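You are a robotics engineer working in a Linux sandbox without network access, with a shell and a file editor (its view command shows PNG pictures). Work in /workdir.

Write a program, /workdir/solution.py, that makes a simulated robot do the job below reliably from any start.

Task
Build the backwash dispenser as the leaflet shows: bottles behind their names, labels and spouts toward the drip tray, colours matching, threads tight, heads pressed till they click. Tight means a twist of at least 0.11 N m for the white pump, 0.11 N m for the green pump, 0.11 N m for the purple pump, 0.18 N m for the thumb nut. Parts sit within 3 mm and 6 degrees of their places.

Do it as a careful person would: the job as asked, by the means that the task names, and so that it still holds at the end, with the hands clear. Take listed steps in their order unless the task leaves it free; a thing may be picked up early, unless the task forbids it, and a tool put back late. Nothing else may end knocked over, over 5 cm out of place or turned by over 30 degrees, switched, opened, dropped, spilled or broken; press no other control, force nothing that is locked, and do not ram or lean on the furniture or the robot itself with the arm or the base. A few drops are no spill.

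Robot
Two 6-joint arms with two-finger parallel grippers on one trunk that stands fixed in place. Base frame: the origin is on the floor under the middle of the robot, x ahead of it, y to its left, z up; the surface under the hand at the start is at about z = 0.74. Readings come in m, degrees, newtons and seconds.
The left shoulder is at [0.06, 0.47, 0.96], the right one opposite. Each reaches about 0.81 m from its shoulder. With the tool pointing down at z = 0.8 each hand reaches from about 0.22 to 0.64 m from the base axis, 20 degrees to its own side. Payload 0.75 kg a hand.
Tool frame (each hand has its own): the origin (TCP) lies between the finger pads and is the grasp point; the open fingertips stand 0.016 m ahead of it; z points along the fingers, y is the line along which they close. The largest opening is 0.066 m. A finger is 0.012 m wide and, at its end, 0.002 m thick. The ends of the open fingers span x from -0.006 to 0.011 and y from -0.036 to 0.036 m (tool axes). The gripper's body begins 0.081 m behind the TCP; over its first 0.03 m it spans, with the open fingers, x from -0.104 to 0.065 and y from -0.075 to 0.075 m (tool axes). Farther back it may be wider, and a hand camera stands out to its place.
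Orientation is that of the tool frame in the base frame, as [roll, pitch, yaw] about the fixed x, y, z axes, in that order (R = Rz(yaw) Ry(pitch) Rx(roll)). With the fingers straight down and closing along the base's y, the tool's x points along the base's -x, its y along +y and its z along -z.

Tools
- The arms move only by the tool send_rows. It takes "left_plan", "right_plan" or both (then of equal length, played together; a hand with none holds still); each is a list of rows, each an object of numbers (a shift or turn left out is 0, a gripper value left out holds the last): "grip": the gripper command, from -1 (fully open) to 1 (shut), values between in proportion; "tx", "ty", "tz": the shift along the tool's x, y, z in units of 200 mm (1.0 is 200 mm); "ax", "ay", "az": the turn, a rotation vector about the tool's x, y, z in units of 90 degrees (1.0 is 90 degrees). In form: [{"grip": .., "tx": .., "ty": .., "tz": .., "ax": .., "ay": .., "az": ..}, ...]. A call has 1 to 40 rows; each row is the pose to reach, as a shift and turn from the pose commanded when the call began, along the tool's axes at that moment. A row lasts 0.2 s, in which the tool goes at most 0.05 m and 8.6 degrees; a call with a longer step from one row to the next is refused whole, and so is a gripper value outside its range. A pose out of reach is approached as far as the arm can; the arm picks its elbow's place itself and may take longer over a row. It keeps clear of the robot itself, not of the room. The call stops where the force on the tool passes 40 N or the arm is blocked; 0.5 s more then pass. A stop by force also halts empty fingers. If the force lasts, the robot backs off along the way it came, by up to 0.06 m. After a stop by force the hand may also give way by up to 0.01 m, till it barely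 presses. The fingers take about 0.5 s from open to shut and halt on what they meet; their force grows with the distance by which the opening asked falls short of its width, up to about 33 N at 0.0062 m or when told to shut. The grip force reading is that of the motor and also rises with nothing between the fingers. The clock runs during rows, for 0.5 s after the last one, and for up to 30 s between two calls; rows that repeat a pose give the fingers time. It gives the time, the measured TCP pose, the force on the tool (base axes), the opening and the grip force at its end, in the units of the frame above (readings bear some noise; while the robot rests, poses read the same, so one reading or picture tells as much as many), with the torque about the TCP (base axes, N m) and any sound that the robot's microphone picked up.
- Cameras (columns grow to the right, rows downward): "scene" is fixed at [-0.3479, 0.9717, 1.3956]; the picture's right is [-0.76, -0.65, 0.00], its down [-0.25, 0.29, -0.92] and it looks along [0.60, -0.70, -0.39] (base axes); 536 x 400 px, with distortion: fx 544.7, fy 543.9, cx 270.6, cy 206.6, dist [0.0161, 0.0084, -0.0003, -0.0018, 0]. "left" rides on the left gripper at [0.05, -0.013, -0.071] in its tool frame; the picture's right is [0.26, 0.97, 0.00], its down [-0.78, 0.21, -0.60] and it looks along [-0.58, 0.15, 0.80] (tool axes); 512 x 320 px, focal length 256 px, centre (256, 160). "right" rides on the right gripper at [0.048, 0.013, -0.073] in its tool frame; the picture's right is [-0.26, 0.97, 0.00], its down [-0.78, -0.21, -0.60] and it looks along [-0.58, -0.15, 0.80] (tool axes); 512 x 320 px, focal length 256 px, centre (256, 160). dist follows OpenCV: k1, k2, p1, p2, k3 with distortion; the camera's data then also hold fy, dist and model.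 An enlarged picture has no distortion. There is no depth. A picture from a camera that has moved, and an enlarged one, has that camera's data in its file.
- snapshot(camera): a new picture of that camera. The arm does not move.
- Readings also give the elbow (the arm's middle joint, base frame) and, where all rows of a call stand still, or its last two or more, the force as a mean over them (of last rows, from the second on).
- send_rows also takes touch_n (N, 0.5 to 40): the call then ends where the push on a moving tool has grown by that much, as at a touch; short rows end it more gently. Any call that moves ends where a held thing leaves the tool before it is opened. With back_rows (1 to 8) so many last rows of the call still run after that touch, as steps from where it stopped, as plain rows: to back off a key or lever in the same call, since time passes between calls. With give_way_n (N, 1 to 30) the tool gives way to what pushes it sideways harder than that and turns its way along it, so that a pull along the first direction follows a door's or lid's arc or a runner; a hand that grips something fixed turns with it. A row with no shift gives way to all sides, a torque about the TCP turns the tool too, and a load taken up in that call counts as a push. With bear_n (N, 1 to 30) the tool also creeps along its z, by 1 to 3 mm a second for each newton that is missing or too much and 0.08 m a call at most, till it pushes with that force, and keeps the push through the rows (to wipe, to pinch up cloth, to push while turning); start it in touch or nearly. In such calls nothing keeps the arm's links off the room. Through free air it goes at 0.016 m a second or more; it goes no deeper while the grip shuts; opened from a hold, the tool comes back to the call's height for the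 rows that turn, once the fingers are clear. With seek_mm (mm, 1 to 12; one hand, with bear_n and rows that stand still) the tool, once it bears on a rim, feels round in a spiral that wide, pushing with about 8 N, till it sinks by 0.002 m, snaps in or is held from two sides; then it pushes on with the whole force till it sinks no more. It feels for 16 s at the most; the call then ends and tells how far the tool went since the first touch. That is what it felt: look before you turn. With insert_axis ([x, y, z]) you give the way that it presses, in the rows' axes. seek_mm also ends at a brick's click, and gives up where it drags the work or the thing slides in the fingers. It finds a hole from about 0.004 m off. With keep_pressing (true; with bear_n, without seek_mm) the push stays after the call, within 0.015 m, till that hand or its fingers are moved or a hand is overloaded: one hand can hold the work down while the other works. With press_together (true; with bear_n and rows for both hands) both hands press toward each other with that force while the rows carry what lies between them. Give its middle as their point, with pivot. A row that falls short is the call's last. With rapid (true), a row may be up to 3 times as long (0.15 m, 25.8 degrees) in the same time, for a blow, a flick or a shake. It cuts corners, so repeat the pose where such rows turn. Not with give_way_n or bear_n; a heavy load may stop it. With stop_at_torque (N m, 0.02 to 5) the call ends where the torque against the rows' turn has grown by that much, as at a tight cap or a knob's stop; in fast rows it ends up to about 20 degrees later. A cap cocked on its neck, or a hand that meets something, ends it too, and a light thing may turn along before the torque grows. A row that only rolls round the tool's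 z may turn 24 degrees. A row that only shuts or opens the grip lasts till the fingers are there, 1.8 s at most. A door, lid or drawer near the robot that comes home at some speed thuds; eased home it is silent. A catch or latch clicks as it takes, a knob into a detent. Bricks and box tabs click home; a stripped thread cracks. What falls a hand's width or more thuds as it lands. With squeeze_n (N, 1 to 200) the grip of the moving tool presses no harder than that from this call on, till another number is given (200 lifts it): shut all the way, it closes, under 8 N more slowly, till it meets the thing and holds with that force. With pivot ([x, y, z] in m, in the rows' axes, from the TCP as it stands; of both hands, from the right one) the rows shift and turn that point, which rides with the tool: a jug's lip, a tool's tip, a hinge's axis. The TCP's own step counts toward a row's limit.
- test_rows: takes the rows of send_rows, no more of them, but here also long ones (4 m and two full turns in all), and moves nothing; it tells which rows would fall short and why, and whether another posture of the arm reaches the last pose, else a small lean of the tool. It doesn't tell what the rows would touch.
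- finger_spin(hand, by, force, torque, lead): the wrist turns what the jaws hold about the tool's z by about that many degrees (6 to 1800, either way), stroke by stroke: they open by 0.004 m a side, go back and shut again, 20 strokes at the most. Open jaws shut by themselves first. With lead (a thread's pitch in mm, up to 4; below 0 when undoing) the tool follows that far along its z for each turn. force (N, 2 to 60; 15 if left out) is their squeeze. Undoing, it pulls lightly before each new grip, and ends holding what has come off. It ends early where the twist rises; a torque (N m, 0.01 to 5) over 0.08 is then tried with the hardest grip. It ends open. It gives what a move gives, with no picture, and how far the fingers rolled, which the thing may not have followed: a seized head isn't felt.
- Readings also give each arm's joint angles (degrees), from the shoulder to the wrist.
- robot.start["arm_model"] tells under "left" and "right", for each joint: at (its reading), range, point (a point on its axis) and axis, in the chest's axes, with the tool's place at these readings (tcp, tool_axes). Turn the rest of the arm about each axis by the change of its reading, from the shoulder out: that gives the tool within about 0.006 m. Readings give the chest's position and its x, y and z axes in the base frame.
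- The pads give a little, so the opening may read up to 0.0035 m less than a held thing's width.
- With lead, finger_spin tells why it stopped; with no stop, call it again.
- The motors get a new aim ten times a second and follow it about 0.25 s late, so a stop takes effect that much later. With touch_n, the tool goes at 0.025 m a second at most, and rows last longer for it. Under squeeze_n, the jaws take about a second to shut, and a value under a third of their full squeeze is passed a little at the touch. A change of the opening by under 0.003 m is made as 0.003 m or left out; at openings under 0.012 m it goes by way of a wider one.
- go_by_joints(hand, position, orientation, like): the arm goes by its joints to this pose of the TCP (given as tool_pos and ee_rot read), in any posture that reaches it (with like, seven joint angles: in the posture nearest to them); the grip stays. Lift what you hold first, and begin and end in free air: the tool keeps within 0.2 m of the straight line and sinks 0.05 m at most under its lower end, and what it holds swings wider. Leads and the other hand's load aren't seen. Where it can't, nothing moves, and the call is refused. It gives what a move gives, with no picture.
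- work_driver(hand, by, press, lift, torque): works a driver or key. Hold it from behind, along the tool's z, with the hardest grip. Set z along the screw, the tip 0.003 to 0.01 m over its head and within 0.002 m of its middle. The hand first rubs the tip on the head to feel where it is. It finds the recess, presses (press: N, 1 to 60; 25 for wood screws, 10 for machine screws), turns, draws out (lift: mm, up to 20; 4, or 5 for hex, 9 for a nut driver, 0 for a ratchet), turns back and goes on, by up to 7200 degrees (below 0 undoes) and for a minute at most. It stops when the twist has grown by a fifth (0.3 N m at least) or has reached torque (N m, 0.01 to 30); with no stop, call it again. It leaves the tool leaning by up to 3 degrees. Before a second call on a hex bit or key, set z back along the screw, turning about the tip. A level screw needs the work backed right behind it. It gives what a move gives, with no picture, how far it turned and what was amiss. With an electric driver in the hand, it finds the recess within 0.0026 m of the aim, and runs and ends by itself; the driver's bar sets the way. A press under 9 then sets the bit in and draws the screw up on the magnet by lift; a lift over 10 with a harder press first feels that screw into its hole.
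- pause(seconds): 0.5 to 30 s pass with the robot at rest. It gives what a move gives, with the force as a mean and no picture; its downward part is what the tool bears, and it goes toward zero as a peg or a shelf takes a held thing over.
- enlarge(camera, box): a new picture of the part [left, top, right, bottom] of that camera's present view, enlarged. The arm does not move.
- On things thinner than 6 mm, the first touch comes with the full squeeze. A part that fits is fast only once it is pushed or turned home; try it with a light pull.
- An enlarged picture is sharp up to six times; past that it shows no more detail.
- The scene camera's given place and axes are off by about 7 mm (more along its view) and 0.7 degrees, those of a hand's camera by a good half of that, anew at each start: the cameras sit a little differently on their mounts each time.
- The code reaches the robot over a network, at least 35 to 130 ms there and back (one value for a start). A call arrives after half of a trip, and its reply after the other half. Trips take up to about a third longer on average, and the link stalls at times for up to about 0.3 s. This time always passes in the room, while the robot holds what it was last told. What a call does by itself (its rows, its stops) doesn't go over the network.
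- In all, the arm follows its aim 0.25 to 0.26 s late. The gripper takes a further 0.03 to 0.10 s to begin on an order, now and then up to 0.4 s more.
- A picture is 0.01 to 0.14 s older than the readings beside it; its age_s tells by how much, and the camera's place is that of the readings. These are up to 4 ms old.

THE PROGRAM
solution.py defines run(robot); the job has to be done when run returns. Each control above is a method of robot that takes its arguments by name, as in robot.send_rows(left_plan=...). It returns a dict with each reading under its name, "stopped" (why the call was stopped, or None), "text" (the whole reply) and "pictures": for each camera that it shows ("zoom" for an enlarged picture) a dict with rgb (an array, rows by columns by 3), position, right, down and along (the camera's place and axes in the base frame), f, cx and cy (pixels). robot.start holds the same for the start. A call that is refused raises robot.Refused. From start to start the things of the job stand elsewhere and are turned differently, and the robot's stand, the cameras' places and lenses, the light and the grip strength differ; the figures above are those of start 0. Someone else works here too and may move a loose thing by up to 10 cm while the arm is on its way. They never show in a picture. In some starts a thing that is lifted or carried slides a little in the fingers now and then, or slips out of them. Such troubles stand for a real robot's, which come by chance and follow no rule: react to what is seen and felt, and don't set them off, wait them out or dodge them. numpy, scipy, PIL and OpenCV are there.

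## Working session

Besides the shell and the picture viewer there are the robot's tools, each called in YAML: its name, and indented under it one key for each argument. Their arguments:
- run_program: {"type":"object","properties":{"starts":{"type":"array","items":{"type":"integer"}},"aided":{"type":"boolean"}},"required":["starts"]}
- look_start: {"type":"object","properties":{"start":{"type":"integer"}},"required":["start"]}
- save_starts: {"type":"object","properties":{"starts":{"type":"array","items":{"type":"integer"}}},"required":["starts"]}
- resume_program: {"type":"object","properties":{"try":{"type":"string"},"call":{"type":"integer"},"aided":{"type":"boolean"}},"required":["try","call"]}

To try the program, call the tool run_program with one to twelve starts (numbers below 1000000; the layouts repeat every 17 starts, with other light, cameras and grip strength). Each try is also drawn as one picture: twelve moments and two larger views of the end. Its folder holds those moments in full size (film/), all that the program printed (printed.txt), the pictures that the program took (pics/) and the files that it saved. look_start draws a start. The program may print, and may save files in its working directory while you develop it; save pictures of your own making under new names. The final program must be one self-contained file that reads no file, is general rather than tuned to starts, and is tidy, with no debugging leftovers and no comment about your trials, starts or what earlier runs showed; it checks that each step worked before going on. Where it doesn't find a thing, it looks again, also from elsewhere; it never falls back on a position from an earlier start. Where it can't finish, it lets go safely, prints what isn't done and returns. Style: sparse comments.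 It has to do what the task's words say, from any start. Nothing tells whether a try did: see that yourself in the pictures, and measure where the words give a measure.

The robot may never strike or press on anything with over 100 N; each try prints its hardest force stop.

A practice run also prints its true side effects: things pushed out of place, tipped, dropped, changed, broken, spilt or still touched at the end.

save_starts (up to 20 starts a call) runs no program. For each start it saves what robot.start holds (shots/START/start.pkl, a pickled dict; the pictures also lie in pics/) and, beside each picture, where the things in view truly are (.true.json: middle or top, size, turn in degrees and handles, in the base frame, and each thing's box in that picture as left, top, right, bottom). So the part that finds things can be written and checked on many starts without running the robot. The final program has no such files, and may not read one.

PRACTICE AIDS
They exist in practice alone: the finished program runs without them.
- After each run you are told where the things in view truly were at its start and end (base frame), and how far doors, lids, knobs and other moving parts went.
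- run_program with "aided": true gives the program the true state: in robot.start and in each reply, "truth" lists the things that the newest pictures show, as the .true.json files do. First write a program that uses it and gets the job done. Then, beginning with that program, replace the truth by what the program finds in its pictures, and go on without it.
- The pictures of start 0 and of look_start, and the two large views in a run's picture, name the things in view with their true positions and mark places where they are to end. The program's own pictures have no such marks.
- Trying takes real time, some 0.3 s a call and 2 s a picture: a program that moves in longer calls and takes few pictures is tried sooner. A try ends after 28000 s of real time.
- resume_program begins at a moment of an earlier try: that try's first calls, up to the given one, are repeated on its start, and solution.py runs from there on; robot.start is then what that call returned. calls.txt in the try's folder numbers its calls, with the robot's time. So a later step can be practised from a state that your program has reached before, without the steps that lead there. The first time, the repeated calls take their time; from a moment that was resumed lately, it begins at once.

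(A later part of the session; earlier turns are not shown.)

```bash
cd /workdir && cat src/d_fit.py src/e_arm.py
```

```text
# ---------------------------------------------------------------- fitting shapes to pictures

TONE = np.log(np.arange(256, dtype=np.float32) + 30)


class Picture:
    def __init__(self, data, camera):
        self.rgb = np.array(data['rgb'], np.uint8)
        self.f, self.centre = data['f'], np.array([data['cx'], data['cy']]) - 0.5
        self.size = np.array(self.rgb.shape[1::-1])
        self.camera = camera
        self.tone = cv2.GaussianBlur(TONE[self.rgb], (0, 0), 0.8)
        self.maps, self.tints = {}, None

    def hues(self):
        """Red and blue against green, and green itself, as logarithms."""
        L = np.log(cv2.GaussianBlur(self.rgb.astype(np.float32), (0, 0), 1) + 10)
        return np.dstack([L[..., ::2] - L[..., 1:2], L[..., 1]])

    def classify(self, cast):
        """Sorts the pixels by how their colour differs from that of the table."""
        table = np.r_[cast, np.percentile(self.hues[..., 2], 85)]
        bare = (norm(self.hues[..., :2] - cast) < 0.03) & (self.hues[..., 2] > table[2] - 0.6)
        if bare.sum() > 4000:
            table = np.median(self.hues[bare], axis=0)
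        r, b, light = np.moveaxis(self.hues - table, 2, 0)
        grey = (b - r > 0.09) & (b < 0.3) & (r > -0.17) & (b > 0.03)
        self.light = light
        self.tints = (WHITE * (grey & (light > -0.3)) | DARK * (grey & (light < -0.15)) | GREEN * ((r < -0.15) & (b < 0.04))
                      | PURPLE * ((b > 0.27) & (r > -0.02)) | BRASS * ((b < -0.35) & (r < 0.27) & (light > -0.9))
                      | WOOD * ((abs(b + 0.26) < 0.15) & (abs(r - 0.15) < 0.08) & (light > -0.8))
                      | AMBER * ((r > np.where(light < -0.6, 0.08, 0.22)) & (b < 0.08) & (b > -1.2 * r - 0.03))
                      | BARE * ((np.hypot(r, b) < 0.045) & (light > -0.7))).astype(np.uint8)

    def at(self, image, X):
        u = np.clip(np.round(self.project(X)), 0, self.size - 1).astype(int)
        return image[u[..., 1], u[..., 0]]

    def shows(self, X, others):
        return self.inside(self.project(X), 4) & ~hidden(self.camera.p, X, others)

    def local(self, X):
        return apply(inv(self.camera.T), X)

    def project(self, X):
        c = self.local(X)
        return c[..., :2] / np.maximum(c[..., 2:], 1e-3) * self.f + self.centre

    def inside(self, u, margin=2):
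        return ((u >= margin) & (u <= self.size - 1 - margin)).all(-1)

    def rays(self, u):
        d = (np.asarray(u, float) - self.centre) / self.f
        return np.concatenate([d, np.ones_like(d[..., :1])], -1) @ self.camera.T[:3, :3].T

    def lift(self, u, z):
        """The points at height z that are seen at the pixels u."""
        d, eye = self.rays(u), self.camera.p
        return eye + d * (z - eye[2]) / np.minimum(d[..., 2:], -1e-3)


def sample(image, u):
    u = u.astype(np.float32)
    return cv2.remap(image, u[..., 0], u[..., 1], cv2.INTER_LINEAR, borderMode=cv2.BORDER_REPLICATE)


def hidden(eye, X, bodies, own=None, grow=0.7 * MM):
    out = np.zeros(len(X), bool)
    length = norm(X - eye)
    d = (X - eye) / length[:, None]
    for body in bodies:
        c = body.middle - eye
        near = ~out & (norm(d * np.clip(d @ c, 0, length)[:, None] - c) < body.shape.radius + grow)
        if near.any():
            W = inv(body.T)
            joined = own is not None and (body is own or body is own.parent)
            out[near] = body.shape.hides(apply(W, eye), apply(W, X[near]), -0.35 * MM if joined else grow)
    return out


def outline(pic, body, others=(), spacing=5.0, margin=3):
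    """The visible edge samples of a body: points, picture normals, polarity, weight, curve."""
    E, T = body.shape.edges, body.T
    K = inv(pic.camera.T) @ T
    c = apply(K, E[:, :3])
    z = np.maximum(c[:, 2:], 1e-3)
    t = E[:, 3:6] @ K[:3, :3].T
    step = (t[:, :2] - c[:, :2] / z * t[:, 2:]) / z * pic.f * MM
    stride = 2 ** np.clip(np.round(np.log2(spacing / (norm(step) + 1e-6))), 0, 5)
    keep = (c[:, 2] > 0.02) & (E[:, 12] % stride == 0)
    E, stride, step = E[keep], stride[keep], step[keep]
    view = unit(inv(K)[:3, 3] - E[:, :3])
    side = unit(np.cross(E[:, 3:6], view))
    facing = (side * unit(E[:, 6:9])).sum(1)
    loose = norm(E[:, 6:9]) == 0
    side *= np.where(loose, np.sign(E[:, 9]), np.sign(facing))[:, None]
    local = E[:, :3] + side * np.abs(E[:, 9:10])
    X = apply(T, local)
    u = pic.project(X)
    n = unit(step[:, ::-1] * (1, -1))
    n *= np.sign(((pic.project(apply(T, local + side * 1e-4)) - u) * n).sum(1))[:, None]
    corner = norm(E[:, 6:9]) > 1.2
    contour = ~corner | (np.abs(facing) > 0.7)
    keep = pic.inside(u, margin) & (contour | (E[:, 9] == 0)) & (np.abs((view * E[:, 3:6]).sum(1)) < 0.96)
    probe = apply(T, local + unit(E[:, 6:9]) * 0.42 * np.abs(E[:, 9:10]))
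    keep[keep] = ~hidden(pic.camera.p, probe[keep], [body], body)
    keep[keep] = ~hidden(pic.camera.p, X[keep], [b for b in others if b is not body], body)
    weight = E[:, 11] * np.where(contour, 1, 0.5) * np.minimum(stride, 8) / 8
    return local[keep], n[keep], (E[:, 10] * contour)[keep], weight[keep], E[keep, 13].astype(int)


def balanced(weight, n):
    """Weights under which the short ends of a long thing count nearly as much as its sides."""
    M = np.linalg.inv((n.T * weight) @ n / weight.sum() + 0.07 * np.eye(2))
    even = weight * ((n @ M) * n).sum(1)
    return even * weight.sum() / even.sum()


def edge_peaks(pic, u, n, pol, reach):
    """Offsets and strengths of the picture's edges along each normal."""
    k = np.arange(-reach - 2, reach + 3)
    line = u[:, None] + n[:, None] * k[:, None]
    along = (n[:, ::-1] * (1.5, -1.5))[:, None]
    tone = sum(sample(pic.tone, line + s * along) for s in (-1, 0, 1)) / 3
    g = (tone[:, 2:] - tone[:, :-2]) / 2
    m = np.sqrt((g * g).mean(2))
    a, b, c = m[:, :-2], m[:, 1:-1], m[:, 2:]
    peak = (b > a) & (b >= c) & (g[:, 1:-1].sum(2) * pol[:, None] >= 0) & pic.inside(line[:, 2:-2], 1)
    offset = k[2:-2] + np.clip(0.5 * (a - c) / np.minimum(a - 2 * b + c, -1e-9), -0.5, 0.5)
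    strength = peak * b * b / (b * b + 0.014 ** 2) * (0.6 + 0.4 * b / (b + 0.05))
    best = np.argsort(-strength * np.exp(-0.5 * (offset / reach) ** 2), axis=1)[:, :6]
    return np.take_along_axis(offset, best, 1), np.take_along_axis(strength, best, 1)


class Track:
    """The edges of one body in one picture, with the picture's edges near them."""

    def __init__(self, pic, body, others, reach):
        self.pic, self.body = pic, body
        self.local, self.n, pol, self.weight, self.curve = outline(pic, body, others)
        if len(self.local):
            X = apply(body.T, self.local)
            self.u = pic.project(X)
            self.scale = pic.f * MM / pic.local(X)[:, 2]
            pixels = int(np.clip(reach * np.median(self.scale), 4, 70))
            self.offset, self.strength = edge_peaks(pic, self.u, self.n, pol, pixels)

    def match(self, blur):
        X = apply(self.body.T, self.local)
        miss = self.offset - ((self.pic.project(X) - self.u) * self.n).sum(1)[:, None]
        sigma = np.hypot(blur * self.scale, 0.6)
        w = self.strength * np.exp(-0.5 * (miss / sigma[:, None]) ** 2)
        total = w.sum(1) + 1e-9
        return X, (w * miss).sum(1) / total, total / (total + 0.15), sigma, w.max(1)

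    def equations(self, nodes, blur):
        """The normal equations, allowing for each edge being drawn a little off as a whole."""
        X, miss, trust, sigma, _ = self.match(blur)
        c = self.pic.local(X)
        g = np.c_[self.n, -(self.n * c[:, :2]).sum(1) / c[:, 2]] * self.pic.f / c[:, 2:]
        g = g @ self.pic.camera.T[:3, :3].T
        J = np.zeros((len(X), 6 * len(nodes)))
        for i, node in enumerate(nodes):
            sign = (node in self.body.chain()) - (node in self.pic.camera.chain())
            if sign:
                J[:, 6 * i:6 * i + 6] = sign * np.c_[g, np.cross(X - node.p, g)] @ reframe(node.T)
        A, w = np.c_[J, miss], 0.4 * trust * self.weight / sigma ** 2 * max(1, blur / 0.4) ** 2
        starts = np.unique(self.curve, return_index=True)[1]
        sums = np.add.reduceat(A * w[:, None], starts)
        slack = np.add.reduceat(w, starts) + 1 / np.hypot(0.15 * self.scale[starts], 0.2) ** 2
        N = (A.T * w) @ A - (sums.T / slack) @ sums
        return N[:-1, :-1], N[:-1, -1]


class Fit:
    """Moves the free nodes (node: prior covariance) till the bodies' edges meet those in the pictures."""

    def __init__(self, pics, bodies, free, others=(), reach=4.0, priors=None, pairs=None):
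        self.nodes = list(free)
        priors = {**{node: node.rel for node in free}, **(priors or {})}
        others = list(dict.fromkeys([*bodies, *others]))
        P = np.zeros((6 * len(free),) * 2)
        for i, node in enumerate(free):
            P[6 * i:6 * i + 6, 6 * i:6 * i + 6] = np.linalg.inv(free[node])
        self.H = P
        for span, blurs in ((reach, np.geomspace(reach / 2, 0.4, 7)), (1.5, (0.4, 0.3, 0.2, 0.2, 0.2))):
            tracks = [Track(pic, body, others, span) for pic, body in pairs or itertools.product(pics, bodies)]
            self.tracks = [t for t in tracks if len(t.local)]
            for blur in blurs if free else ():
                H = P
                b = P @ np.concatenate([twist(inv(node.rel) @ priors[node]) for node in free])
                for track in self.tracks:
                    dH, db = track.equations(self.nodes, blur)
                    H, b = H + dH, b + db
                for node, d in zip(free, np.linalg.solve(H, b).reshape(-1, 6)):
                    node.rel = node.rel @ untwist(d)
                self.H = H
        self.seen, self.found = {}, {}
        for track in self.tracks:
            hit = np.minimum(track.match(0.35)[4] / 0.4, 1)
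            self.seen[track.body] = self.seen.get(track.body, 0) + track.weight.sum()
            self.found[track.body] = self.found.get(track.body, 0) + balanced(track.weight, track.n) @ hit

    def score(self, body):
        """The share of the body's visible edges that the pictures bear out."""
        return self.found.get(body, 0) / (self.seen.get(body, 0) + 1.0)

    def cov(self, node):
        i = 6 * self.nodes.index(node)
        return np.linalg.inv(self.H)[i:i + 6, i:i + 6]


def edge_maps(pic, level):
    """How strongly each place of the reduced picture shows an edge: 16 signed, then 8 unsigned directions."""
    if level not in pic.maps:
        tone = pic.tone
        if level > 1:
            tone = cv2.resize(tone, None, fx=1 / level, fy=1 / level, interpolation=cv2.INTER_AREA)
        g = (cv2.Sobel(tone, cv2.CV_32F, 1, 0) + 1j * cv2.Sobel(tone, cv2.CV_32F, 0, 1)) / 8
        g = np.take_along_axis(g, np.abs(g).argmax(2)[..., None], 2)[..., 0]
        m = np.abs(g) + 1e-9
        strength = m * m / (m * m + 0.025 ** 2) * (0.6 + 0.4 * m / (m + 0.08))
        maps = [strength * np.maximum((g * np.exp(-1j * np.pi * k / 8)).real / m, 0) ** 8 for k in range(16)]
        maps += [np.maximum(maps[k], maps[k + 8]) for k in range(8)]
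        cross = cv2.getStructuringElement(cv2.MORPH_CROSS, (3, 3))
        pic.maps[level] = np.array([cv2.GaussianBlur(cv2.dilate(m.astype(np.float32), cross), (0, 0), 0.7)
                                    for m in maps])
    return pic.maps[level]


def search(pic, body, poses, reach, others=(), grain=2.0, keep=4, on_table=True):
    """Slides the body's outline, in each pose, over the picture; gives the best poses with their scores."""
    home, found = body.rel, []
    scale = pic.f * MM / max(pic.local(apply(poses[0], body.shape.middle))[2], 0.03)
    level = 2 ** int(np.clip(np.round(np.log2(grain * scale / 1.5)), 0, 4))
    R = int(reach * scale / level) + 1
    maps, painted = edge_maps(pic, level), pic.tints is not None and len(body.tints)
    if painted:
        tints, layer = np.unique(body.tints, return_inverse=True)
        maps = np.r_[maps, [cv2.resize(np.float32(pic.tints & t > 0), maps.shape[:0:-1], interpolation=cv2.INTER_AREA)
                            for t in tints]]
    maps = np.pad(maps, ((0, 0), (2 * R + 2,) * 2, (2 * R + 2,) * 2), constant_values=0.25)
    for T in poses:
        body.T = T
        local, n, pol, weight, _ = outline(pic, body, others, 4.0 * level, -R * level)
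        if len(local) < 6:
            continue
        k = np.round(np.arctan2(n[:, 1], n[:, 0]) * 8 / np.pi).astype(int)
        k = np.where(pol == 0, 16 + k % 8, (k + 8 * (pol < 0)) % 16)
        weight = balanced(weight, n)
        if painted:
            on = pic.inside(pic.project(apply(T, body.shape.spots)), -R * level)
            local, k = np.r_[local, body.shape.spots[on]], np.r_[k, 24 + layer[on]]
            weight = np.r_[weight, np.full(on.sum(), 0.4 * weight.sum() / len(on))]
        u = np.round((pic.project(apply(T, local)) + 0.5) / level - 0.5).astype(int) + R + 2
        total = np.zeros((2 * R + 1,) * 2, np.float32)
        for (x, y), j, w in zip(u, k, weight):
            total += np.float32(w) * maps[j, y:y + 2 * R + 1, x:x + 2 * R + 1]
        total /= weight.sum() + 1.0
        tops = np.argwhere(total >= ndimage.maximum_filter(total, 5))
        for y, x in tops[np.argsort(-total[tuple(tops.T)])[:keep]]:
            to = pic.project(body.middle) + (np.array([x, y]) - R) * level
            if on_table:
                to = pic.lift(to, body.middle[2])
            else:
                to = pic.camera.p + pic.rays(to) * pic.local(body.middle)[2]
            found.append((total[y, x], shift(*to - body.middle) @ T))
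    body.rel = home
    best, ends = [], np.array([body.shape.lo, body.shape.hi])
    for score, T in sorted(found, key=lambda f: -f[0]):
        if len(best) < keep and all(norm(apply(T, ends) - apply(B, ends)).max() > 3 * grain * MM for _, B in best):
            best.append((score, T))
    return best



# ---------------------------------------------------------------- arms

UPPER, ELBOW_SET, FOREARM, HAND = 0.3, 0.06, 0.3, 0.2
FLANGE = np.array([[0, 0, 1.0], [0, 1, 0], [-1, 0, 0]])
DOWN = frame(np.diag([-1.0, 1, -1]))
PLAY = np.array([0.3, 0.65, 0.42, 0.1, 0.18, 0.28])     # degrees by which friction holds each joint back
WIDEST = 66


class Trouble(Exception):
    pass


def pointing(azimuth, tilt, roll=0.0):
    return turn(EZ, azimuth) @ turn(EY, -tilt) @ DOWN @ turn(EZ, roll)


def strain(Q):
    """How awkward postures are; infinite where the arm should not go."""
    waist, shoulder, elbow, roll, bend, spin = np.moveaxis(Q, -1, 0)
    ok = ((abs(waist) < 85) & (shoulder > -50) & (shoulder < 67) & (elbow > 33) & (elbow < 150)
          & (abs(roll) < 171) & (bend > 9) & (bend < 122) & (abs(spin) < 171))
    excess = [(shoulder - 55) / 7, (62 - elbow) / 14, (elbow - 130) / 12, (abs(roll) - 140) / 16,
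              (30 - bend) / 9, (bend - 105) / 9, (abs(spin) - 145) / 13]
    return np.where(ok, (np.maximum(excess, 0) ** 2).sum(0), np.inf)


class Arm:
    def __init__(self, link, name):
        self.link, self.name, self.side = link, name, 1 if name == 'left' else -1
        self.shoulder = np.array([0.06, 0.47 * self.side, 0]) + link.reading['chest position']
        self.errors = np.zeros(9)
        self.fix = np.zeros(6)
        self.hand = Node(np.eye(4))
        self.fingers = Node(np.eye(4), self.hand)
        self.held, self.casts = None, []
        self.update()
        start = link.robot.start['pictures'][name]
        axes = Rotation.from_matrix(np.c_[start['right'], start['down'], start['along']]).as_matrix()
        self.camera = Node(inv(self.read) @ frame(axes, start['position']), self.hand)
        self.command = self.read
        self.bias, self.taut = np.zeros(6), np.zeros(6)
        self.map_view(Picture(start, self.camera))

    def __repr__(self):
        return self.name

    def fk(self, q):
        A = turn(EZ, q[0]) @ turn(EY, q[1])
        F = shift(*self.shoulder) @ A @ shift(ELBOW_SET, 0, UPPER) @ turn(EY, q[2] - 90) @ shift(FOREARM)
        return F @ turn(EX, q[3]) @ turn(EY, q[4]) @ turn(EX, q[5]) @ frame(FLANGE, (HAND, 0, 0))

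    def ik(self, T):
        w = T[..., :3, 3] - HAND * T[..., :3, 2] - self.shoulder
        upper, d = np.hypot(UPPER, ELBOW_SET), norm(w)
        waist, rise = np.arctan2(w[..., 1], w[..., 0]), np.arcsin(w[..., 2] / d)
        lift = np.arccos(np.clip((upper ** 2 + d * d - FOREARM ** 2) / (2 * upper * d), -1, 1))
        pitch = np.arccos(np.clip((FOREARM ** 2 + d * d - upper ** 2) / (2 * FOREARM * d), -1, 1)) - rise
        shoulder = np.arctan2(UPPER, ELBOW_SET) - rise - lift
        x, y, z = np.moveaxis(T[..., :3, :3] @ FLANGE.T, (-2, -1), (0, 1))
        x, y = x * np.cos(waist) + y * np.sin(waist), y * np.cos(waist) - x * np.sin(waist)
        x, z = x * np.cos(pitch) - z * np.sin(pitch), z * np.cos(pitch) + x * np.sin(pitch)
        return np.stack([waist, shoulder, pitch - shoulder + np.pi / 2, np.arctan2(y[0], -z[0]),
                         np.arccos(np.clip(x[0], -1, 1)), np.arctan2(x[1], x[2])], -1) / DEG

    def offsets(self, q, errors=None):
        """How far the joints truly are from their readings."""
        e = self.errors if errors is None else errors
        a = np.moveaxis(q, -1, 0) * DEG
        pitch = a[1] + a[2] - np.pi / 2
        droop = np.cos(pitch) * np.cos(a[4]) * np.cos(a[3]) - np.sin(pitch) * np.sin(a[4])
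        return e[:6] + np.stack([0 * pitch, e[6] * (np.sin(a[1] + 0.2) - 0.6), e[7] * (np.cos(pitch) - 0.85),
                                 -e[8] * np.cos(pitch) * np.sin(a[4]) * np.sin(a[3]), e[8] * droop, 0 * pitch], -1)

    def pose(self, q):
        T = self.fk(q + self.offsets(q))
        return frame(rot(self.fix[3:]) @ T[:3, :3], T[:3, 3] + self.fix[:3])

    def joints(self, T):
        """The joint readings at which the hand truly is at T."""
        T = np.array(T)
        T[..., :3, :3] = rot(-self.fix[3:]) @ T[..., :3, :3]
        T[..., :3, 3] -= self.fix[:3]
        q = self.ik(T)
        return q - self.offsets(q - self.offsets(q))

    def model(self):
        return self.fk(self.q + self.offsets(self.q))

    def trust_sight(self):
        T, M = self.hand.rel, self.model()
        self.fix = np.r_[T[:3, 3] - M[:3, 3], rvec(T[:3, :3] @ M[:3, :3].T)]

    def trust_joints(self):
        self.fix = np.zeros(6)
        self.update()

    def update(self):
        def get(key):
            return np.array(self.link.reading[f'{self.name}_{key}'], float)
        self.read = frame(Rotation.from_euler('xyz', get('ee_rot'), degrees=True).as_matrix(), get('tool_pos'))
        self.q = self.ik(self.read)
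        self.flipped = get('joint angles')[5] < 0
        self.gap, self.force, self.torque = get('finger_gap') / MM, get('contact_force'), get('wrist_torque')
        self.hand.rel = self.pose(self.q)
        self.fingers.shape = finger_shape(round(float(self.gap)), 0.8)

    def send(self, poses, gap=None, **options):
        """Plays commanded poses; gives the reason if the robot stopped short."""
        for i in range(0, len(poses), 40):
            rows = [dict(zip(('tx', 'ty', 'tz', 'ax', 'ay', 'az'),
                             (twist(inv(self.command) @ T) / np.repeat([0.2, np.pi / 2], 3)).round(7).tolist()))
                    for T in poses[i:i + 40]]
            if gap is not None:
                rows[0]['grip'] = float(np.clip(1 - 2 * gap / WIDEST, -1, 1))
            stopped = self.link.call('send_rows', **{self.name + '_plan': rows}, **options)['stopped']
            self.command = self.read if stopped else poses[i:i + 40][-1]
            if stopped:
                self.taut = np.zeros(6)
                return stopped

    def grip(self, gap, squeeze=200, rows=1):
        self.send([self.command] * rows, gap, squeeze_n=squeeze)

    def follow(self, way, speed=1.0, free=True, rest=0, **options):
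        """Goes through joint readings, leading each joint by what friction and weight take off it."""
        aims, last = [self.ik(self.command)], self.q
        for q in way:
            self.taut = np.clip(self.taut + (q - last) / 0.12, -1, 1)
            aims.append(q + self.bias + self.taut * PLAY)
            last = q
        aims = np.array(aims)
        s = np.linspace(0, len(way), 4 * len(way) + int(np.abs(np.diff(aims, axis=0)).sum() / 3) + 1)

        def at(s):
            return [self.fk(q) for q in np.array([np.interp(s, range(len(aims)), a) for a in aims.T]).T]
        fine = at(s)
        steps = np.array([twist(inv(A) @ B) for A, B in zip(fine, fine[1:])])
        time = np.r_[0, np.cumsum(np.maximum(norm(steps[:, :3]) / 0.04, norm(steps[:, 3:]) / (7.5 * DEG)))]
        n = int(time[-1] / speed) + 1
        pace = np.r_[0.35, 0.7, np.ones(n - 2), 0.7, 0.35] if n > 3 else np.ones(n)
        poses = at(np.interp(np.cumsum(pace) / pace.sum() * time[-1], time, s))
        stopped = self.send(poses[:-1] + [fine[-1]] * (1 + rest), **options)
        if free and not stopped:
            self.bias = np.clip(aims[-1] - self.q - self.taut * PLAY, -4, 4)
        return stopped

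    def line(self, A, B):
        d = twist(inv(A) @ B)
        n = int(max(norm(d[:3]) / 0.008, norm(d[3:]) / (4 * DEG))) + 1
        return self.joints([between(A, B, s) for s in np.arange(1, n + 1) / n])

    def slide(self, T, speed=0.25, **options):
        way = self.line(self.hand.T, T)
        if np.abs(np.diff(np.vstack([self.q, way]), axis=0)).max() > 45 or way[:, 2].min() < 20:
            raise Trouble(f'the {self.name} arm cannot get there')
        return self.follow(way, speed, **options)

    def miss(self, T, point):
        """What takes the hand to T: the shift of a point of it and a turn, in the room's axes."""
        H = self.hand.T
        return np.r_[apply(T, point) - apply(H, point), rvec(T[:3, :3] @ H[:3, :3].T)]

    def settle(self, T, mm=(0.7, 0.7, 1.5), degrees=(1.0, 1.0, 1.0), point=(0, 0, 0), tries=10):
        """Edges up to T in free air, sparing joints that would first have to take up their play."""
        scale = np.r_[np.ones(3) * mm * MM, np.ones(3) * degrees * DEG]
        for _ in range(tries):
            miss = self.miss(T, point) / scale
            if np.abs(miss).max() < 1:
                return True
            J = np.array([self.miss(self.pose(self.q + 0.01 * d), point) / scale / 0.01 for d in np.eye(6)]).T
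            best = None
            for use in itertools.product((0, 1), repeat=3):
                use = np.r_[use, 1, 1, 1]
                A = J * use
                step = np.linalg.solve(A.T @ A + 0.02 * np.eye(6), A.T @ miss)
                doubt = use * (0.05 + 0.15 * PLAY * (1 - self.taut * np.sign(step)))
                cost = ((miss - A @ step) ** 2).sum() + ((J * doubt) ** 2).sum()
                if best is None or cost < best[0]:
                    best = cost, step
            if self.follow([self.q + best[1]]):
                break
        return np.abs(self.miss(T, point) / scale).max() < 1

    def unflip(self, q):
        """Goes by the joints to a posture with the wrist bent the usual way."""
        T = self.fk(q)
        like = np.insert(q * (-self.side, 1, 1, -self.side, 1, -self.side), 2, 0)
        self.link.call('go_by_joints', hand=self.name, position=T[:3, 3].tolist(), like=like.tolist(),
                       orientation=Rotation.from_matrix(T[:3, :3]).as_euler('xyz', degrees=True).tolist())
        self.command, self.taut = T, np.zeros(6)

    def map_view(self, wide):
        u = np.mgrid[4:wide.size[0]:8, 4:wide.size[1]:8].transpose(1, 2, 0)
        X = self.camera.p + 0.3 * wide.rays(u.reshape(-1, 2))
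        free = ~hidden(self.camera.p, X, [self.fingers], grow=1.5 * MM).reshape(u.shape[:2])
        self.view = free & wide.inside(u, 10), wide.f / 8, wide.centre / 8

    def sees(self, c):
        """Whether points, given in the camera's axes, show in the picture past the open fingers."""
        free, f, centre = self.view
        u = np.clip(c[..., :2] / np.maximum(c[..., 2:], 1e-4) * f + centre, 0, np.array(free.shape) - 1).astype(int)
        return free[u[..., 0], u[..., 1]]

    def picture(self, box=None):
        if box is not None:
            reply = self.link.call('enlarge', camera=self.name, box=[int(v) for v in box])
            return Picture(reply['pictures']['zoom'], self.camera)
        wide = Picture(self.link.call('snapshot', camera=self.name)['pictures'][self.name], self.camera)
        if self.casts:
            wide.classify(np.median(self.casts, axis=0))
        return wide

    def enlarge(self, wide, X, most=4.0):
        """A closer picture of the points X, in a list; none if they fill the wide one."""
        u = np.clip(wide.project(X), 0, wide.size)
        share = max((np.ptp(u, axis=0) / wide.size).max() + 0.06, 1 / most)
        if share > 0.75:
            return []
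        half = share * wide.size / 2
        middle = np.clip((u.min(0) + u.max(0)) / 2, half, wide.size - half)
        return [self.picture([*middle - half, *middle + half])]


class Link:
    def __init__(self, robot):
        self.robot, self.reading, self.heard = robot, dict(robot.start), ''
        self.arms = [Arm(self, 'left'), Arm(self, 'right')]

    def call(self, name, **arguments):
        try:
            reply = getattr(self.robot, name)(**arguments)
        except self.robot.Refused as refusal:
            raise Trouble(f'{name} was refused: {refusal}')
        self.reading.update({key: value for key, value in reply.items() if key != 'pictures'})
        self.heard += str(reply.get('sound') or '')
        for arm in self.arms:
            arm.update()
        return reply
```

```bash
cd /workdir && cat src/f_plan.py src/g_world.py src/h_find.py
```

```text
# ---------------------------------------------------------------- planning

PAD = 3.5       # mm from the TCP to the middle of the pads, along the tool's x


def pinch(point, R, depth):
    return shift(*np.array(point) * MM) @ R @ shift(-PAD * MM, 0, -depth * MM)


@functools.lru_cache
def grasps(kind):
    """Hand poses in the part's frame, with the widths held and the costs."""
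    out = []
    if kind in ('bottle', 'nut', 'head', 'pump'):
        z, width, depth, most = dict(bottle=(112, 24.6, 4, 75), nut=(12, 27, 9, 60), head=(13, 25.6, 8, 60),
                                     pump=(11, 33.4, 7, 105))[kind]
        for azimuth, tilt in itertools.product(range(0, 360, 10), np.arange(-most, most + 1, 7.5)):
            out.append((pinch((0, 0, z), pointing(azimuth, tilt), depth), width, 0))
    else:
        z, width, depth, places = dict(tray=(13, 46, 10, (0, 25, 50, 75)), grid=(23, 14, 8, (35,)),
                                       bar=(4, 42, 8, (0, 35, 70, 100)))[kind]
        for y, azimuth, tilt in itertools.product({*places, *np.negative(places)}, (90, -90), range(-55, 56, 5)):
            out.append((pinch((0, y, z), pointing(azimuth, tilt), depth), width, (y / 55) ** 2))
    return [np.array(column) for column in zip(*out)]


def tilt_of(T):
    return np.arccos(np.clip(T[..., 2, 2], -1, 1)) / DEG


def opening(width):
    return int(min(width + 18, WIDEST))


class Space:
    """The things that a hand has to keep clear of."""

    def __init__(self, bodies, bounds, floor=TABLE):
        self.X = np.vstack([apply(b.T, b.shape.points) for b in bodies]).astype(np.float32)
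        self.X = self.X[self.X[:, 2] > TABLE + 3 * MM]
        self.bounds, self.floor, self.known = bounds, floor, {}

    def room(self, shape, T, far=0.03):
        """The shape's distance from things and walls, and its height over the table, in mm."""
        C = apply(T, shape.corners)
        lo, hi = C.min(0), C.max(0)
        X = self.X[self.X[:, 2] > lo[2] - far]
        X = (X[((X > lo - far) & (X < hi + far)).all(1)] - T[:3, 3]) @ T[:3, :3]
        X = X[((X > shape.lo - far) & (X < shape.hi + far)).all(1)]
        d = min(shape.distance(X).min() if len(X) else far, far, lo[1] - self.bounds[0], self.bounds[1] - hi[1])
        return d / MM, (lo[2] - self.floor) / MM

    def hand_room(self, arm, T, gap):
        key = (arm.side, gap, (T[:3] * 2000).round().astype(int).tobytes())
            things, table = self.room(hand_shape(gap, arm.side), T)
            self.known[key] = min(things, table + 3)

    def way_out(self, arm, T, gap, length=0.055):
        """The cost of the best straight way between T and free air, and its far end."""
        best = np.inf, None
        here = self.hand_room(arm, T, gap)
        for up in (0.0, 1.0, 5.0) if here > 1 else ():
            way = [shift(*unit(up * EZ - T[:3, 2]) * length * s) @ T for s in (0.15, 0.35, 0.65, 1)]
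            cost = strain(arm.joints(way)).max() / 2 + 0.02 * up
            if cost < best[0]:
                room = min(here, *[self.hand_room(arm, W, gap) - 1.5 * i for i, W in enumerate(way)])
                cost += (max(8 - room, 0) / 3.5) ** 2 if room > 1 else np.inf
                if cost < best[0]:
                    best = cost, way[-1]
                if room >= min(here, 8):
                    break
        return best

    def travel_room(self, arm, q, gap):
        T = arm.pose(q)
        room = min(self.room(hand_shape(gap, arm.side), T))
        wrist = T[:3, 3] - HAND * T[:3, 2]
        room = min(room, (min(wrist[0], T[0, 3] - 0.04) - 0.12) / MM)
        if arm.held:
            P = T @ arm.held.rel
            room = min(room, *self.room(arm.held.shape, P))
            if arm.held.kind == 'bottle' and tilt_of(P) > tilt_of(arm.held.T) + 30:
                return -np.inf
        return room

    def route(self, arm, goal, gap):
        """Joint postures that lead from where the arm is to the goal through free air."""
        ends = [(arm.pose(q)[:3, 3], self.travel_room(arm, q, gap)) for q in (arm.q, goal)]

        def clear(a, b):
            n = int(np.abs((b - a) / (1.5, 1.5, 2, 4, 4, 6)).max()) + 1
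            for s in sorted(range(1, n + 1), key=lambda i: -(i & -i)):
                q = a + (b - a) * s / n
                p = arm.pose(q)[:3, 3]
                need = min(25, *[room - 2 + 0.2 * norm(p - end) / MM for end, room in ends])
                if self.travel_room(arm, q, gap) < need:
                    return False
            return True

        def raised(q, height):
            T = arm.pose(q)
            inward = unit((arm.shoulder - T[:3, 3]) * (1, 1, 0))
            Q = arm.joints([shift(*height * EZ + back * inward) @ T for back in (0, 0.03, 0.06, 0.1, 0.15)])
            cost = strain(Q) + 0.3 * np.arange(5) + np.abs(Q - q).max(1) / 60
            return Q[cost.argmin()] if cost.min() < np.inf else q - (0, 110 * height, 0, 0, 0, 0)

        def ways():
            yield [goal]
            for height in (0.04, 0.08, 0.13, 0.2):
                top = max(ends[0][0][2], ends[1][0][2]) + height - 0.04
                yield [raised((arm.q + goal) / 2, height), goal]
                a, b = raised(arm.q, top - ends[0][0][2]), raised(goal, top - ends[1][0][2])
                yield [a, b, goal]
                yield [a, raised((a + b) / 2, 0.06), b, goal]
            chance = np.random.default_rng(0)
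            for _ in range(400):
                a, b = [raised(q, chance.uniform(0.02, 0.2)) + chance.normal(0, 3, 6) for q in (arm.q, goal)]
                middle = (a + b) / 2 + chance.normal(0, (10, 15, 15, 30, 25, 30))
                if strain(np.array([a, middle, b])).max() < np.inf:
                    yield [a, middle, b, goal]

        for way in ways():
            if all(clear(a, b) for a, b in zip([arm.q] + way, way)):
                return way
        raise Trouble(f'the {arm.name} arm finds no free way')


class Move:
    def __init__(self, cost, arm, grasp, width, goal):
        self.cost, self.arm, self.grasp, self.width, self.goal = cost, arm, grasp, width, goal


class Planner:
    """Chooses arms and grasps that take a part to one of its goal poses, by way of the table if need be."""

    def __init__(self, arms, part, space):
        self.arms, self.part, self.space = arms, part, space
        G, width, cost = grasps(part.kind)
        ok = np.array([hand_shape(opening(w), 1).distance(apply(inv(g), part.shape.points)).min() > 3 * MM and
                       finger_shape(round(w + 4)).distance(apply(inv(g), part.shape.points)).min() > 0.5 * MM
                       for g, w in zip(G, width)])
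        self.G, self.width, self.cost = G[ok], width[ok], cost[ok]

    def reach(self, arm, poses, rise):
        """Cost of each grasp at each pose, and up to some height over it, for the arm alone."""
        H = np.array(poses)[:, None] @ self.G
        lean = 180 - tilt_of(H)
        cost = (lean / 50) ** 2 + (H[..., 2, 1] / 0.2) ** 2
        corners = np.array([(-109, 0, -80), (68, 0, -69), (0, 80, -66), (0, -80, -66)]) * MM
        ok = (lean < 95) & (np.abs(H[..., 2, 1]) < 0.45) & ((H[..., 2, :3] @ corners.T).min(-1) + H[..., 2, 3] > TABLE)
        Q = arm.joints([shift(z=s * rise) @ H[ok] for s in (0, 0.5, 1)])
        cost[~ok] = np.inf
        cost[ok] += strain(Q).max(0) + np.where(np.ptp(Q, axis=0).max(1) < 70, 0, np.inf)
        return cost

    def crowding(self, arm, pose, i):
        return self.space.way_out(arm, pose @ self.G[i], opening(self.width[i]))[0]

    def table(self, starts, goals, rise):
        """Lower bounds on the cost, by arm, start, goal and grasp."""
        return np.array([self.reach(arm, starts, 0.04)[:, None] + self.reach(arm, goals, rise) + self.cost
                         for arm in self.arms])

    def direct(self, start, goals, rise, limit=np.inf, extra=0.0):
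        bound = self.table([start], goals, rise)[:, 0] + np.reshape(extra, (-1, 1))
        best = None
        for k in np.argsort(bound, axis=None)[:3000]:
            a, g, i = np.unravel_index(k, bound.shape)
            cost = bound[a, g, i]
            if cost >= limit:
                break
            cost += self.crowding(self.arms[a], start, i)
            if cost < limit:
                cost += self.crowding(self.arms[a], goals[g], i)
            if cost < limit:
                best, limit = Move(cost, self.arms[a], self.G[i], self.width[i], goals[g]), cost - 0.2
        return best

    def relay(self, start, stops, extra, goals, rise, limit=np.inf):
        """The first of two moves, to the best of the stops on the table."""
        at_stop = np.array([self.reach(arm, stops, 0.04) for arm in self.arms])
        ends = [np.array([self.reach(arm, poses, height).min(0) + self.cost for arm in self.arms])
                for poses, height in (([start], 0.04), (goals, rise))]
        for (a, arm), i in itertools.product(enumerate(self.arms), range(len(self.G))):
            if ends[0][a, i] < np.inf:
                ends[0][a, i] += self.crowding(arm, start, i)
        first, second = [(at_stop + end[:, None]).min((0, 2)) for end in ends]
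        bound, best = first + second + extra, None
        for tried, k in enumerate(np.argsort(bound)[:150]):
            if bound[k] >= limit or (best and tried > 25):
                break
            there = self.direct(start, [stops[k]], 0.04, limit - extra[k] - second[k])
            on = there and self.direct(stops[k], goals, rise, limit - extra[k] - there.cost)
            if on:
                best, best.then = there, on
                best.cost += on.cost + extra[k]
                limit = best.cost - 0.2
        return best


# ---------------------------------------------------------------- getting about and getting one's bearings

SIGHT_LINES = np.array([pointing(azimuth, slant, roll) for slant in (0, 15, 30, 45, 60)
                        for azimuth in range(0, 360, 30 if slant else 360) for roll in range(0, 360, 30)])
ERROR_MODES = np.c_[np.diag([0.3, 0.35, 0.35, 0.5, 0.5, 0.5, 0.5, 0.7, 0.3]), [-1.0, 0, 0, 2.8, 0, 0, 0, 0, 0],
                    [0, 0.85, -1.3, 0, 1.7, 0, 0, 0, 0], [0, 0, 0, 0, 0, 2.4, 0, 0, 0]]


def whitener(cov):
    return np.linalg.inv(np.linalg.cholesky(cov))


class Bearings:
    """Knows where the hands truly are and moves them through free air."""

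    def __init__(self, robot):
        self.link = Link(robot)
        self.arms = self.link.arms
        self.stand = Part('stand', shift(0.55, 0, TABLE))
        self.leaflet = Part('leaflet', shift(0.62, 0, TABLE))
        self.things, self.sightings = [self.stand, self.leaflet], []
        self.floor, self.bounds = TABLE + 0.13, (-0.55, 0.7)
        self.parked = []

    def space(self, *without):
        held = [arm.held for arm in self.arms]
        return Space([b for b in self.things if b not in without and b not in held], self.bounds, self.floor)

    def go(self, arm, q, speed=1.0):
        other = self.arms[arm is self.arms[0]]
        if other not in self.parked:
            self.travel(other, self.parking(other))
        self.parked = [other]
        self.travel(arm, q, speed)

    def parking(self, arm):
        return arm.ik(shift(0.3, 0.39 * arm.side, 1.12) @ pointing(-18 * arm.side, 10))

    def travel(self, arm, q, speed=1.0):
        if arm.flipped:
            arm.unflip(self.parking(arm))
        stopped = arm.follow(self.space().route(arm, q, round(float(arm.gap))), speed)
        if stopped:
            raise Trouble(f'the {arm} arm was stopped on its way: {stopped}')

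    def vantage(self, arm, X, weights, targets, distances, others, near=0.33, wish=None):
        """The share of the weighted points that the arm's camera can see at best, and the posture for it."""
        eye = arm.camera.rel[:3, 3]
        sight = shift(*eye) @ align(EZ, (0.004, 0, 0.016) - eye)
        H = np.vstack([shift(*t) @ SIGHT_LINES @ shift(z=-d) @ inv(sight) for t in targets for d in distances])
        Q = arm.joints(H)
        keep = (strain(Q) < 4) & (H[:, 2, 3] > self.floor + 0.04)
        H, Q = H[keep], Q[keep]
        C = H @ arm.camera.rel
        c = (X - C[:, None, :3, 3]) @ C[:, :3, :3]
        gain = arm.sees(c) * np.minimum(near / norm(c), 1) ** 2 * weights
        gain *= np.exp(-0.05 * strain(Q) - np.abs(Q - arm.q).max(1) / 1500)[:, None]
        if wish:
            gain *= wish(Q, C)[:, None]
        best, space, bound = (0, None), self.space(), gain.sum(1)
        for k in np.argsort(-bound)[:400]:
            if bound[k] <= 1.03 * best[0]:
                break
            if space.travel_room(arm, Q[k], WIDEST) > 20:
                best = max(best, (gain[k] @ ~hidden(C[k, :3, 3], X, others), Q[k]), key=lambda b: b[0])
        return best

    def fit_camera(self, arm):
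        """Finds how the camera sits on the hand, from the fingers' outlines."""
        given, pairs = {arm.camera: arm.camera.rel}, []
        for gap in (14, 40, WIDEST):
            arm.grip(gap)
            pairs.append((arm.picture(), Node(np.eye(4), arm.hand, finger_shape(round(float(arm.gap), 1)))))
        wide, fingers = pairs[-1]
        T = search(wide, fingers, [arm.hand.T @ shift(z=z * MM) for z in range(-9, 10, 3)], 14, on_table=False)[0][1]
        arm.camera.rel = inv(T) @ arm.camera.T
        for reach in (8, 5, 3):
            fit = Fit([], [], {arm.camera: spread(3.5, 0.3)}, (), reach, given, pairs)
        arm.map_view(wide)
        return np.mean([fit.score(body) for _, body in pairs])

    def sight_stand(self, arm, wide, reach):
        probe, best = Node(self.stand.T, None, self.stand.shape), (0, None)
        steps = np.arange(-reach, reach + 1, 60) * MM
        poses = [self.stand.T @ flat(x, y, 0, yaw) for x in steps for y in steps for yaw in range(-20, 21, 4)]
        for _, probe.rel in search(wide, probe, poses, 60, [arm.fingers], 7):
            for span in (18, 10, 5):
                fit = Fit([wide], [probe], {probe: spread(20, 5)}, [arm.fingers], span)
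            best = max(best, (fit.score(probe), probe.T), key=lambda b: b[0])
            if best[0] > 0.82:
                break
        if best[0] < 0.68:
            return False
        probe.T = best[1]
        pics = [wide] + arm.enlarge(wide, apply(probe.T, probe.shape.corners))
        fit = Fit(pics, [probe], {arm.hand: spread(20, 5)}, [arm.fingers], 2.5)
        self.sightings.append((arm, arm.q, inv(probe.T) @ arm.hand.T, whitener(fit.cov(arm.hand) + spread(1, 0.2))))
        around = apply(probe.T, [(x, y, 0) for x in np.arange(-0.2, 0.1, 0.03) for y in np.arange(-0.3, 0.3, 0.03)])
        arm.casts += wide.at(wide.hues[..., :2], around[wide.shows(around, [probe, arm.fingers])]).tolist()
        self.solve_joints()
        return True

    def solve_joints(self):
        """Fits the stand's place and both arms' joint errors to the sightings of the stand."""
        prior = whitener(ERROR_MODES @ ERROR_MODES.T)

        def residuals(x):
            S, errors = flat(*x[:2] * MM, TABLE, x[2]), dict(zip(self.arms, x[3:].reshape(2, -1)))
            return np.concatenate([prior @ e for e in errors.values()] + [
                W @ twist(inv(S @ H) @ arm.fk(q + arm.offsets(q, errors[arm]))) for arm, q, H, W in self.sightings])
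        x = np.r_[self.stand.p[:2] / MM, yaw_of(self.stand.T), self.arms[0].errors, self.arms[1].errors]
        x = least_squares(residuals, x, loss='soft_l1', f_scale=2.5, ftol=1e-4).x
        misfit = norm(residuals(x)[18:].reshape(-1, 6))
        if len(misfit) > 3 and misfit.max() > 8:
            del self.sightings[misfit.argmax()]
            return self.solve_joints()
        self.stand.T = flat(*x[:2] * MM, TABLE, x[2])
        for arm, errors in zip(self.arms, x[3:].reshape(2, -1)):
            arm.errors = errors
            arm.trust_joints()

    def calibrate(self):
        X = self.stand.shape.edges[::25, :3]
        for arm in self.arms:
            been, camera = [], 0

            def novelty(Q, C):
                apart = np.min([norm((Q - q) * (2, 2, 1, 1, 1, 1)) for q in been] + [np.full(len(Q), 150)], axis=0)
                return (apart + 30) * (C[:, 2, 3] > TABLE + 0.26) * (1 if self.sightings else C[:, 2, 3] - TABLE)
            while sum(s[0] is arm for s in self.sightings) < 5:
                if len(been) == 12:
                    raise Trouble(f'the {arm} camera does not find the stand')
                distances = (0.3, 0.36) if self.sightings else (0.4,)
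                been.append(self.vantage(arm, apply(self.stand.T, X), 1, [self.stand.p], distances, (), 0.4, novelty)[1])
                if camera < 0.6:
                    self.go(arm, self.parking(arm) + (0, 5 * len(been), -5 * len(been), 0, 0, 0))
                    camera = self.fit_camera(arm)
                self.go(arm, been[-1])
                if self.sight_stand(arm, arm.picture(), 30 if self.sightings else 120):
                    self.leaflet.T = self.stand.T @ shift(0.09)


# ---------------------------------------------------------------- finding things

# For each kind: the tint of its bulk, that patch's height, least width and greatest distance from the middle (mm),
# and the step and period of the turns to try.
LOOKS = dict(leaflet=(WHITE, 40, 40, 200, 5, 0), holder=(WOOD, 105, 18, 90, 6, 180), bottle=(AMBER, 70, 25, 45, 10, 90),
             bar=(WHITE, 22, 20, 130, 3, 180), tray=(DARK, 10, 25, 95, 4, 180), grid=(WHITE | DARK, 12, 20, 95, 4, 180),
             pump=(OWN, 20, 13, 16, 6, 360), head=(OWN, 14, 12, 12, 12, 360), nut=(BRASS, 12, 10, 14, 30, 360))
SMALL = ('pump', 'head', 'nut')


def restings(kind):
    """How a thing lies, with its bulk over the origin."""
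    if kind == 'pump':
        return [shift(z=z * MM) @ turn(EY, tilt) @ shift(z=-10 * MM) for z, tilt in ((17.5, 83), (18, 92))]
    return [shift(z=14 * MM * (kind == 'bar'))]


def looseness(part, mm=4.0, degrees=5.0):
    if part.kind == 'pump':
        return spread(mm, (degrees, degrees, 0.01))
    return spread((mm, mm, 0.2), (0.1, 0.1, 0.01 if part.kind == 'nut' else degrees))


def overlap(a, b):
    """How deep two bodies reach into each other, in mm."""
    if norm(a.middle - b.middle) > a.shape.radius + b.shape.radius + 0.01:
        return -10.0
    return -min(u.shape.distance(apply(inv(u.T) @ v.T, v.shape.points)).min() for u, v in ((a, b), (b, a))) / MM


def silhouette(pic, bodies):
    mask = np.zeros(pic.size[::-1], np.uint8)
    for body in bodies:
        for hull in body.shape.hulls:
            X = apply(body.T, hull)
            if pic.local(X)[:, 2].max() > 0:
                cv2.fillConvexPoly(mask, cv2.convexHull(np.clip(pic.project(X), -3e4, 3e4).astype(np.int32)), 1)
    return cv2.dilate(mask, np.ones((7, 7))) > 0


class World(Bearings):
    """Knows where the things are; self.things holds those that are found."""

    def __init__(self, robot):
        super().__init__(robot)
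        kinds = ['holder', 'bottle', 'bottle', 'bottle', 'tray', 'grid', 'bar', 'nut', 'nut']
        self.parts = [Part(kind, np.eye(4)) for kind in kinds]
        self.parts += [Part(kind, np.eye(4), colour) for colour in reversed(TINTS) for kind in ('pump', 'head')]
        self.names = Node(np.eye(4), self.stand, SHAPES['names'])
        self.bench = self.stand.T

    def all(self, kind):
        return [part for part in self.parts if part.kind == kind]

    def missing(self):
        return [part for part in self.parts if part not in self.things]

    def on_bench(self, X, margin=0.0):
        x, y, _ = np.moveaxis(apply(inv(self.bench), X), -1, 0)
        return (x > margin - 0.27) & (x < 0.36 - margin) & (abs(y) < 0.63 - margin)

    def seeds(self, arm, wide, part):
        """Places where the picture shows enough of the part's colour and no known thing accounts for it."""
        tint, height, width, reach = LOOKS[part.kind][:4]
        beneath = ('stand', 'tray', 'holder') if part.kind in SMALL else ()
        known = [arm.fingers, self.names] + [b for b in self.things if b.kind not in beneath]
        X = wide.lift(np.dstack(np.meshgrid(*map(np.arange, wide.size))), TABLE + height * MM)
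        mask = (wide.tints & (tint or TINTS[part.colour]) > 0) & ~silhouette(wide, known) & self.on_bench(X, -0.02)
        mask = cv2.morphologyEx(mask.astype(np.uint8), cv2.MORPH_CLOSE, np.ones((5, 5)))
        thick = 2 * cv2.distanceTransform(np.pad(mask, 1), cv2.DIST_L2, 3)[1:-1, 1:-1] * wide.local(X)[..., 2] / wide.f
        merit = np.where(thick > width * MM, np.minimum(thick / (width * MM), 2.2) + thick, 0)
        if part.colour == 'white':
            merit *= np.exp(2 * wide.light)
        for _ in range(3):
            if merit.max() > 0:
                seed = X.reshape(-1, 3)[merit.argmax()]
                merit[norm(X - seed) < max(1.3 * reach, 25) * MM] = 0
                yield seed

    def likeness(self, wide, part, fit, others):
        """How far the edges and colours bear a part out, and how much of it is in view."""
        others = [b for b in others if b is not part]
        X = apply(part.T, part.shape.spots)
        shown = wide.shows(X, others)
        colours = (wide.at(wide.tints, X) & part.tints > 0)[shown].sum() / max(shown.sum(), 1)
        return fit.score(part), colours, wide.shows(apply(part.T, part.shape.edges[::4, :3]), others).mean()

    def confirm(self, arm, wide, part, seed):
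        _, _, _, reach, step, period = LOOKS[part.kind]
        others, hand = self.things + [arm.fingers], arm.hand.rel
        poses = [flat(*seed[:2], TABLE, yaw) @ T for T in restings(part.kind)
                 for yaw in range(0, period if part.kind != 'nut' else 1, step)]
        found = search(wide, part, poses, reach, others, 2 if part.kind in SMALL else 4, 3)
        found = [(score, T) for score, T in found if score > max(0.3, found[0][0] - 0.08)]
        if not found:
            return False
        pics = arm.enlarge(wide, np.vstack([apply(T, part.shape.corners) for _, T in found])) or [wide]
        results = []
        for score, part.T in found:
            for span in (6, 2.5):
                fit = Fit(pics, [part], {part: looseness(part), arm.hand: spread(2, 0.3)}, others, span, {arm.hand: hand})
            edges, colours, shown = self.likeness(wide, part, fit, others)
            arm.hand.rel = hand
            results.append((edges + 0.3 * colours, part.T, edges, colours, shown, score))
        _, part.T, edges, colours, shown, score = max(results, key=lambda r: r[0])
        self.note = edges, colours, shown, score
        return (edges > 0.74 and colours > 0.35 and shown > 0.55
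                and max(overlap(part, b) for b in self.things if b is not self.leaflet) < 7)

    def discover(self, arm, wide):
        failed = set()
        for part in self.missing():
            if repr(part) not in failed:
                if part.kind == 'bottle':
                    part.shape = SHAPES['blank']
                if any(self.confirm(arm, wide, part, seed) for seed in self.seeds(arm, wide, part)):
                    self.things.append(part)
                else:
                    failed.add(repr(part))
```

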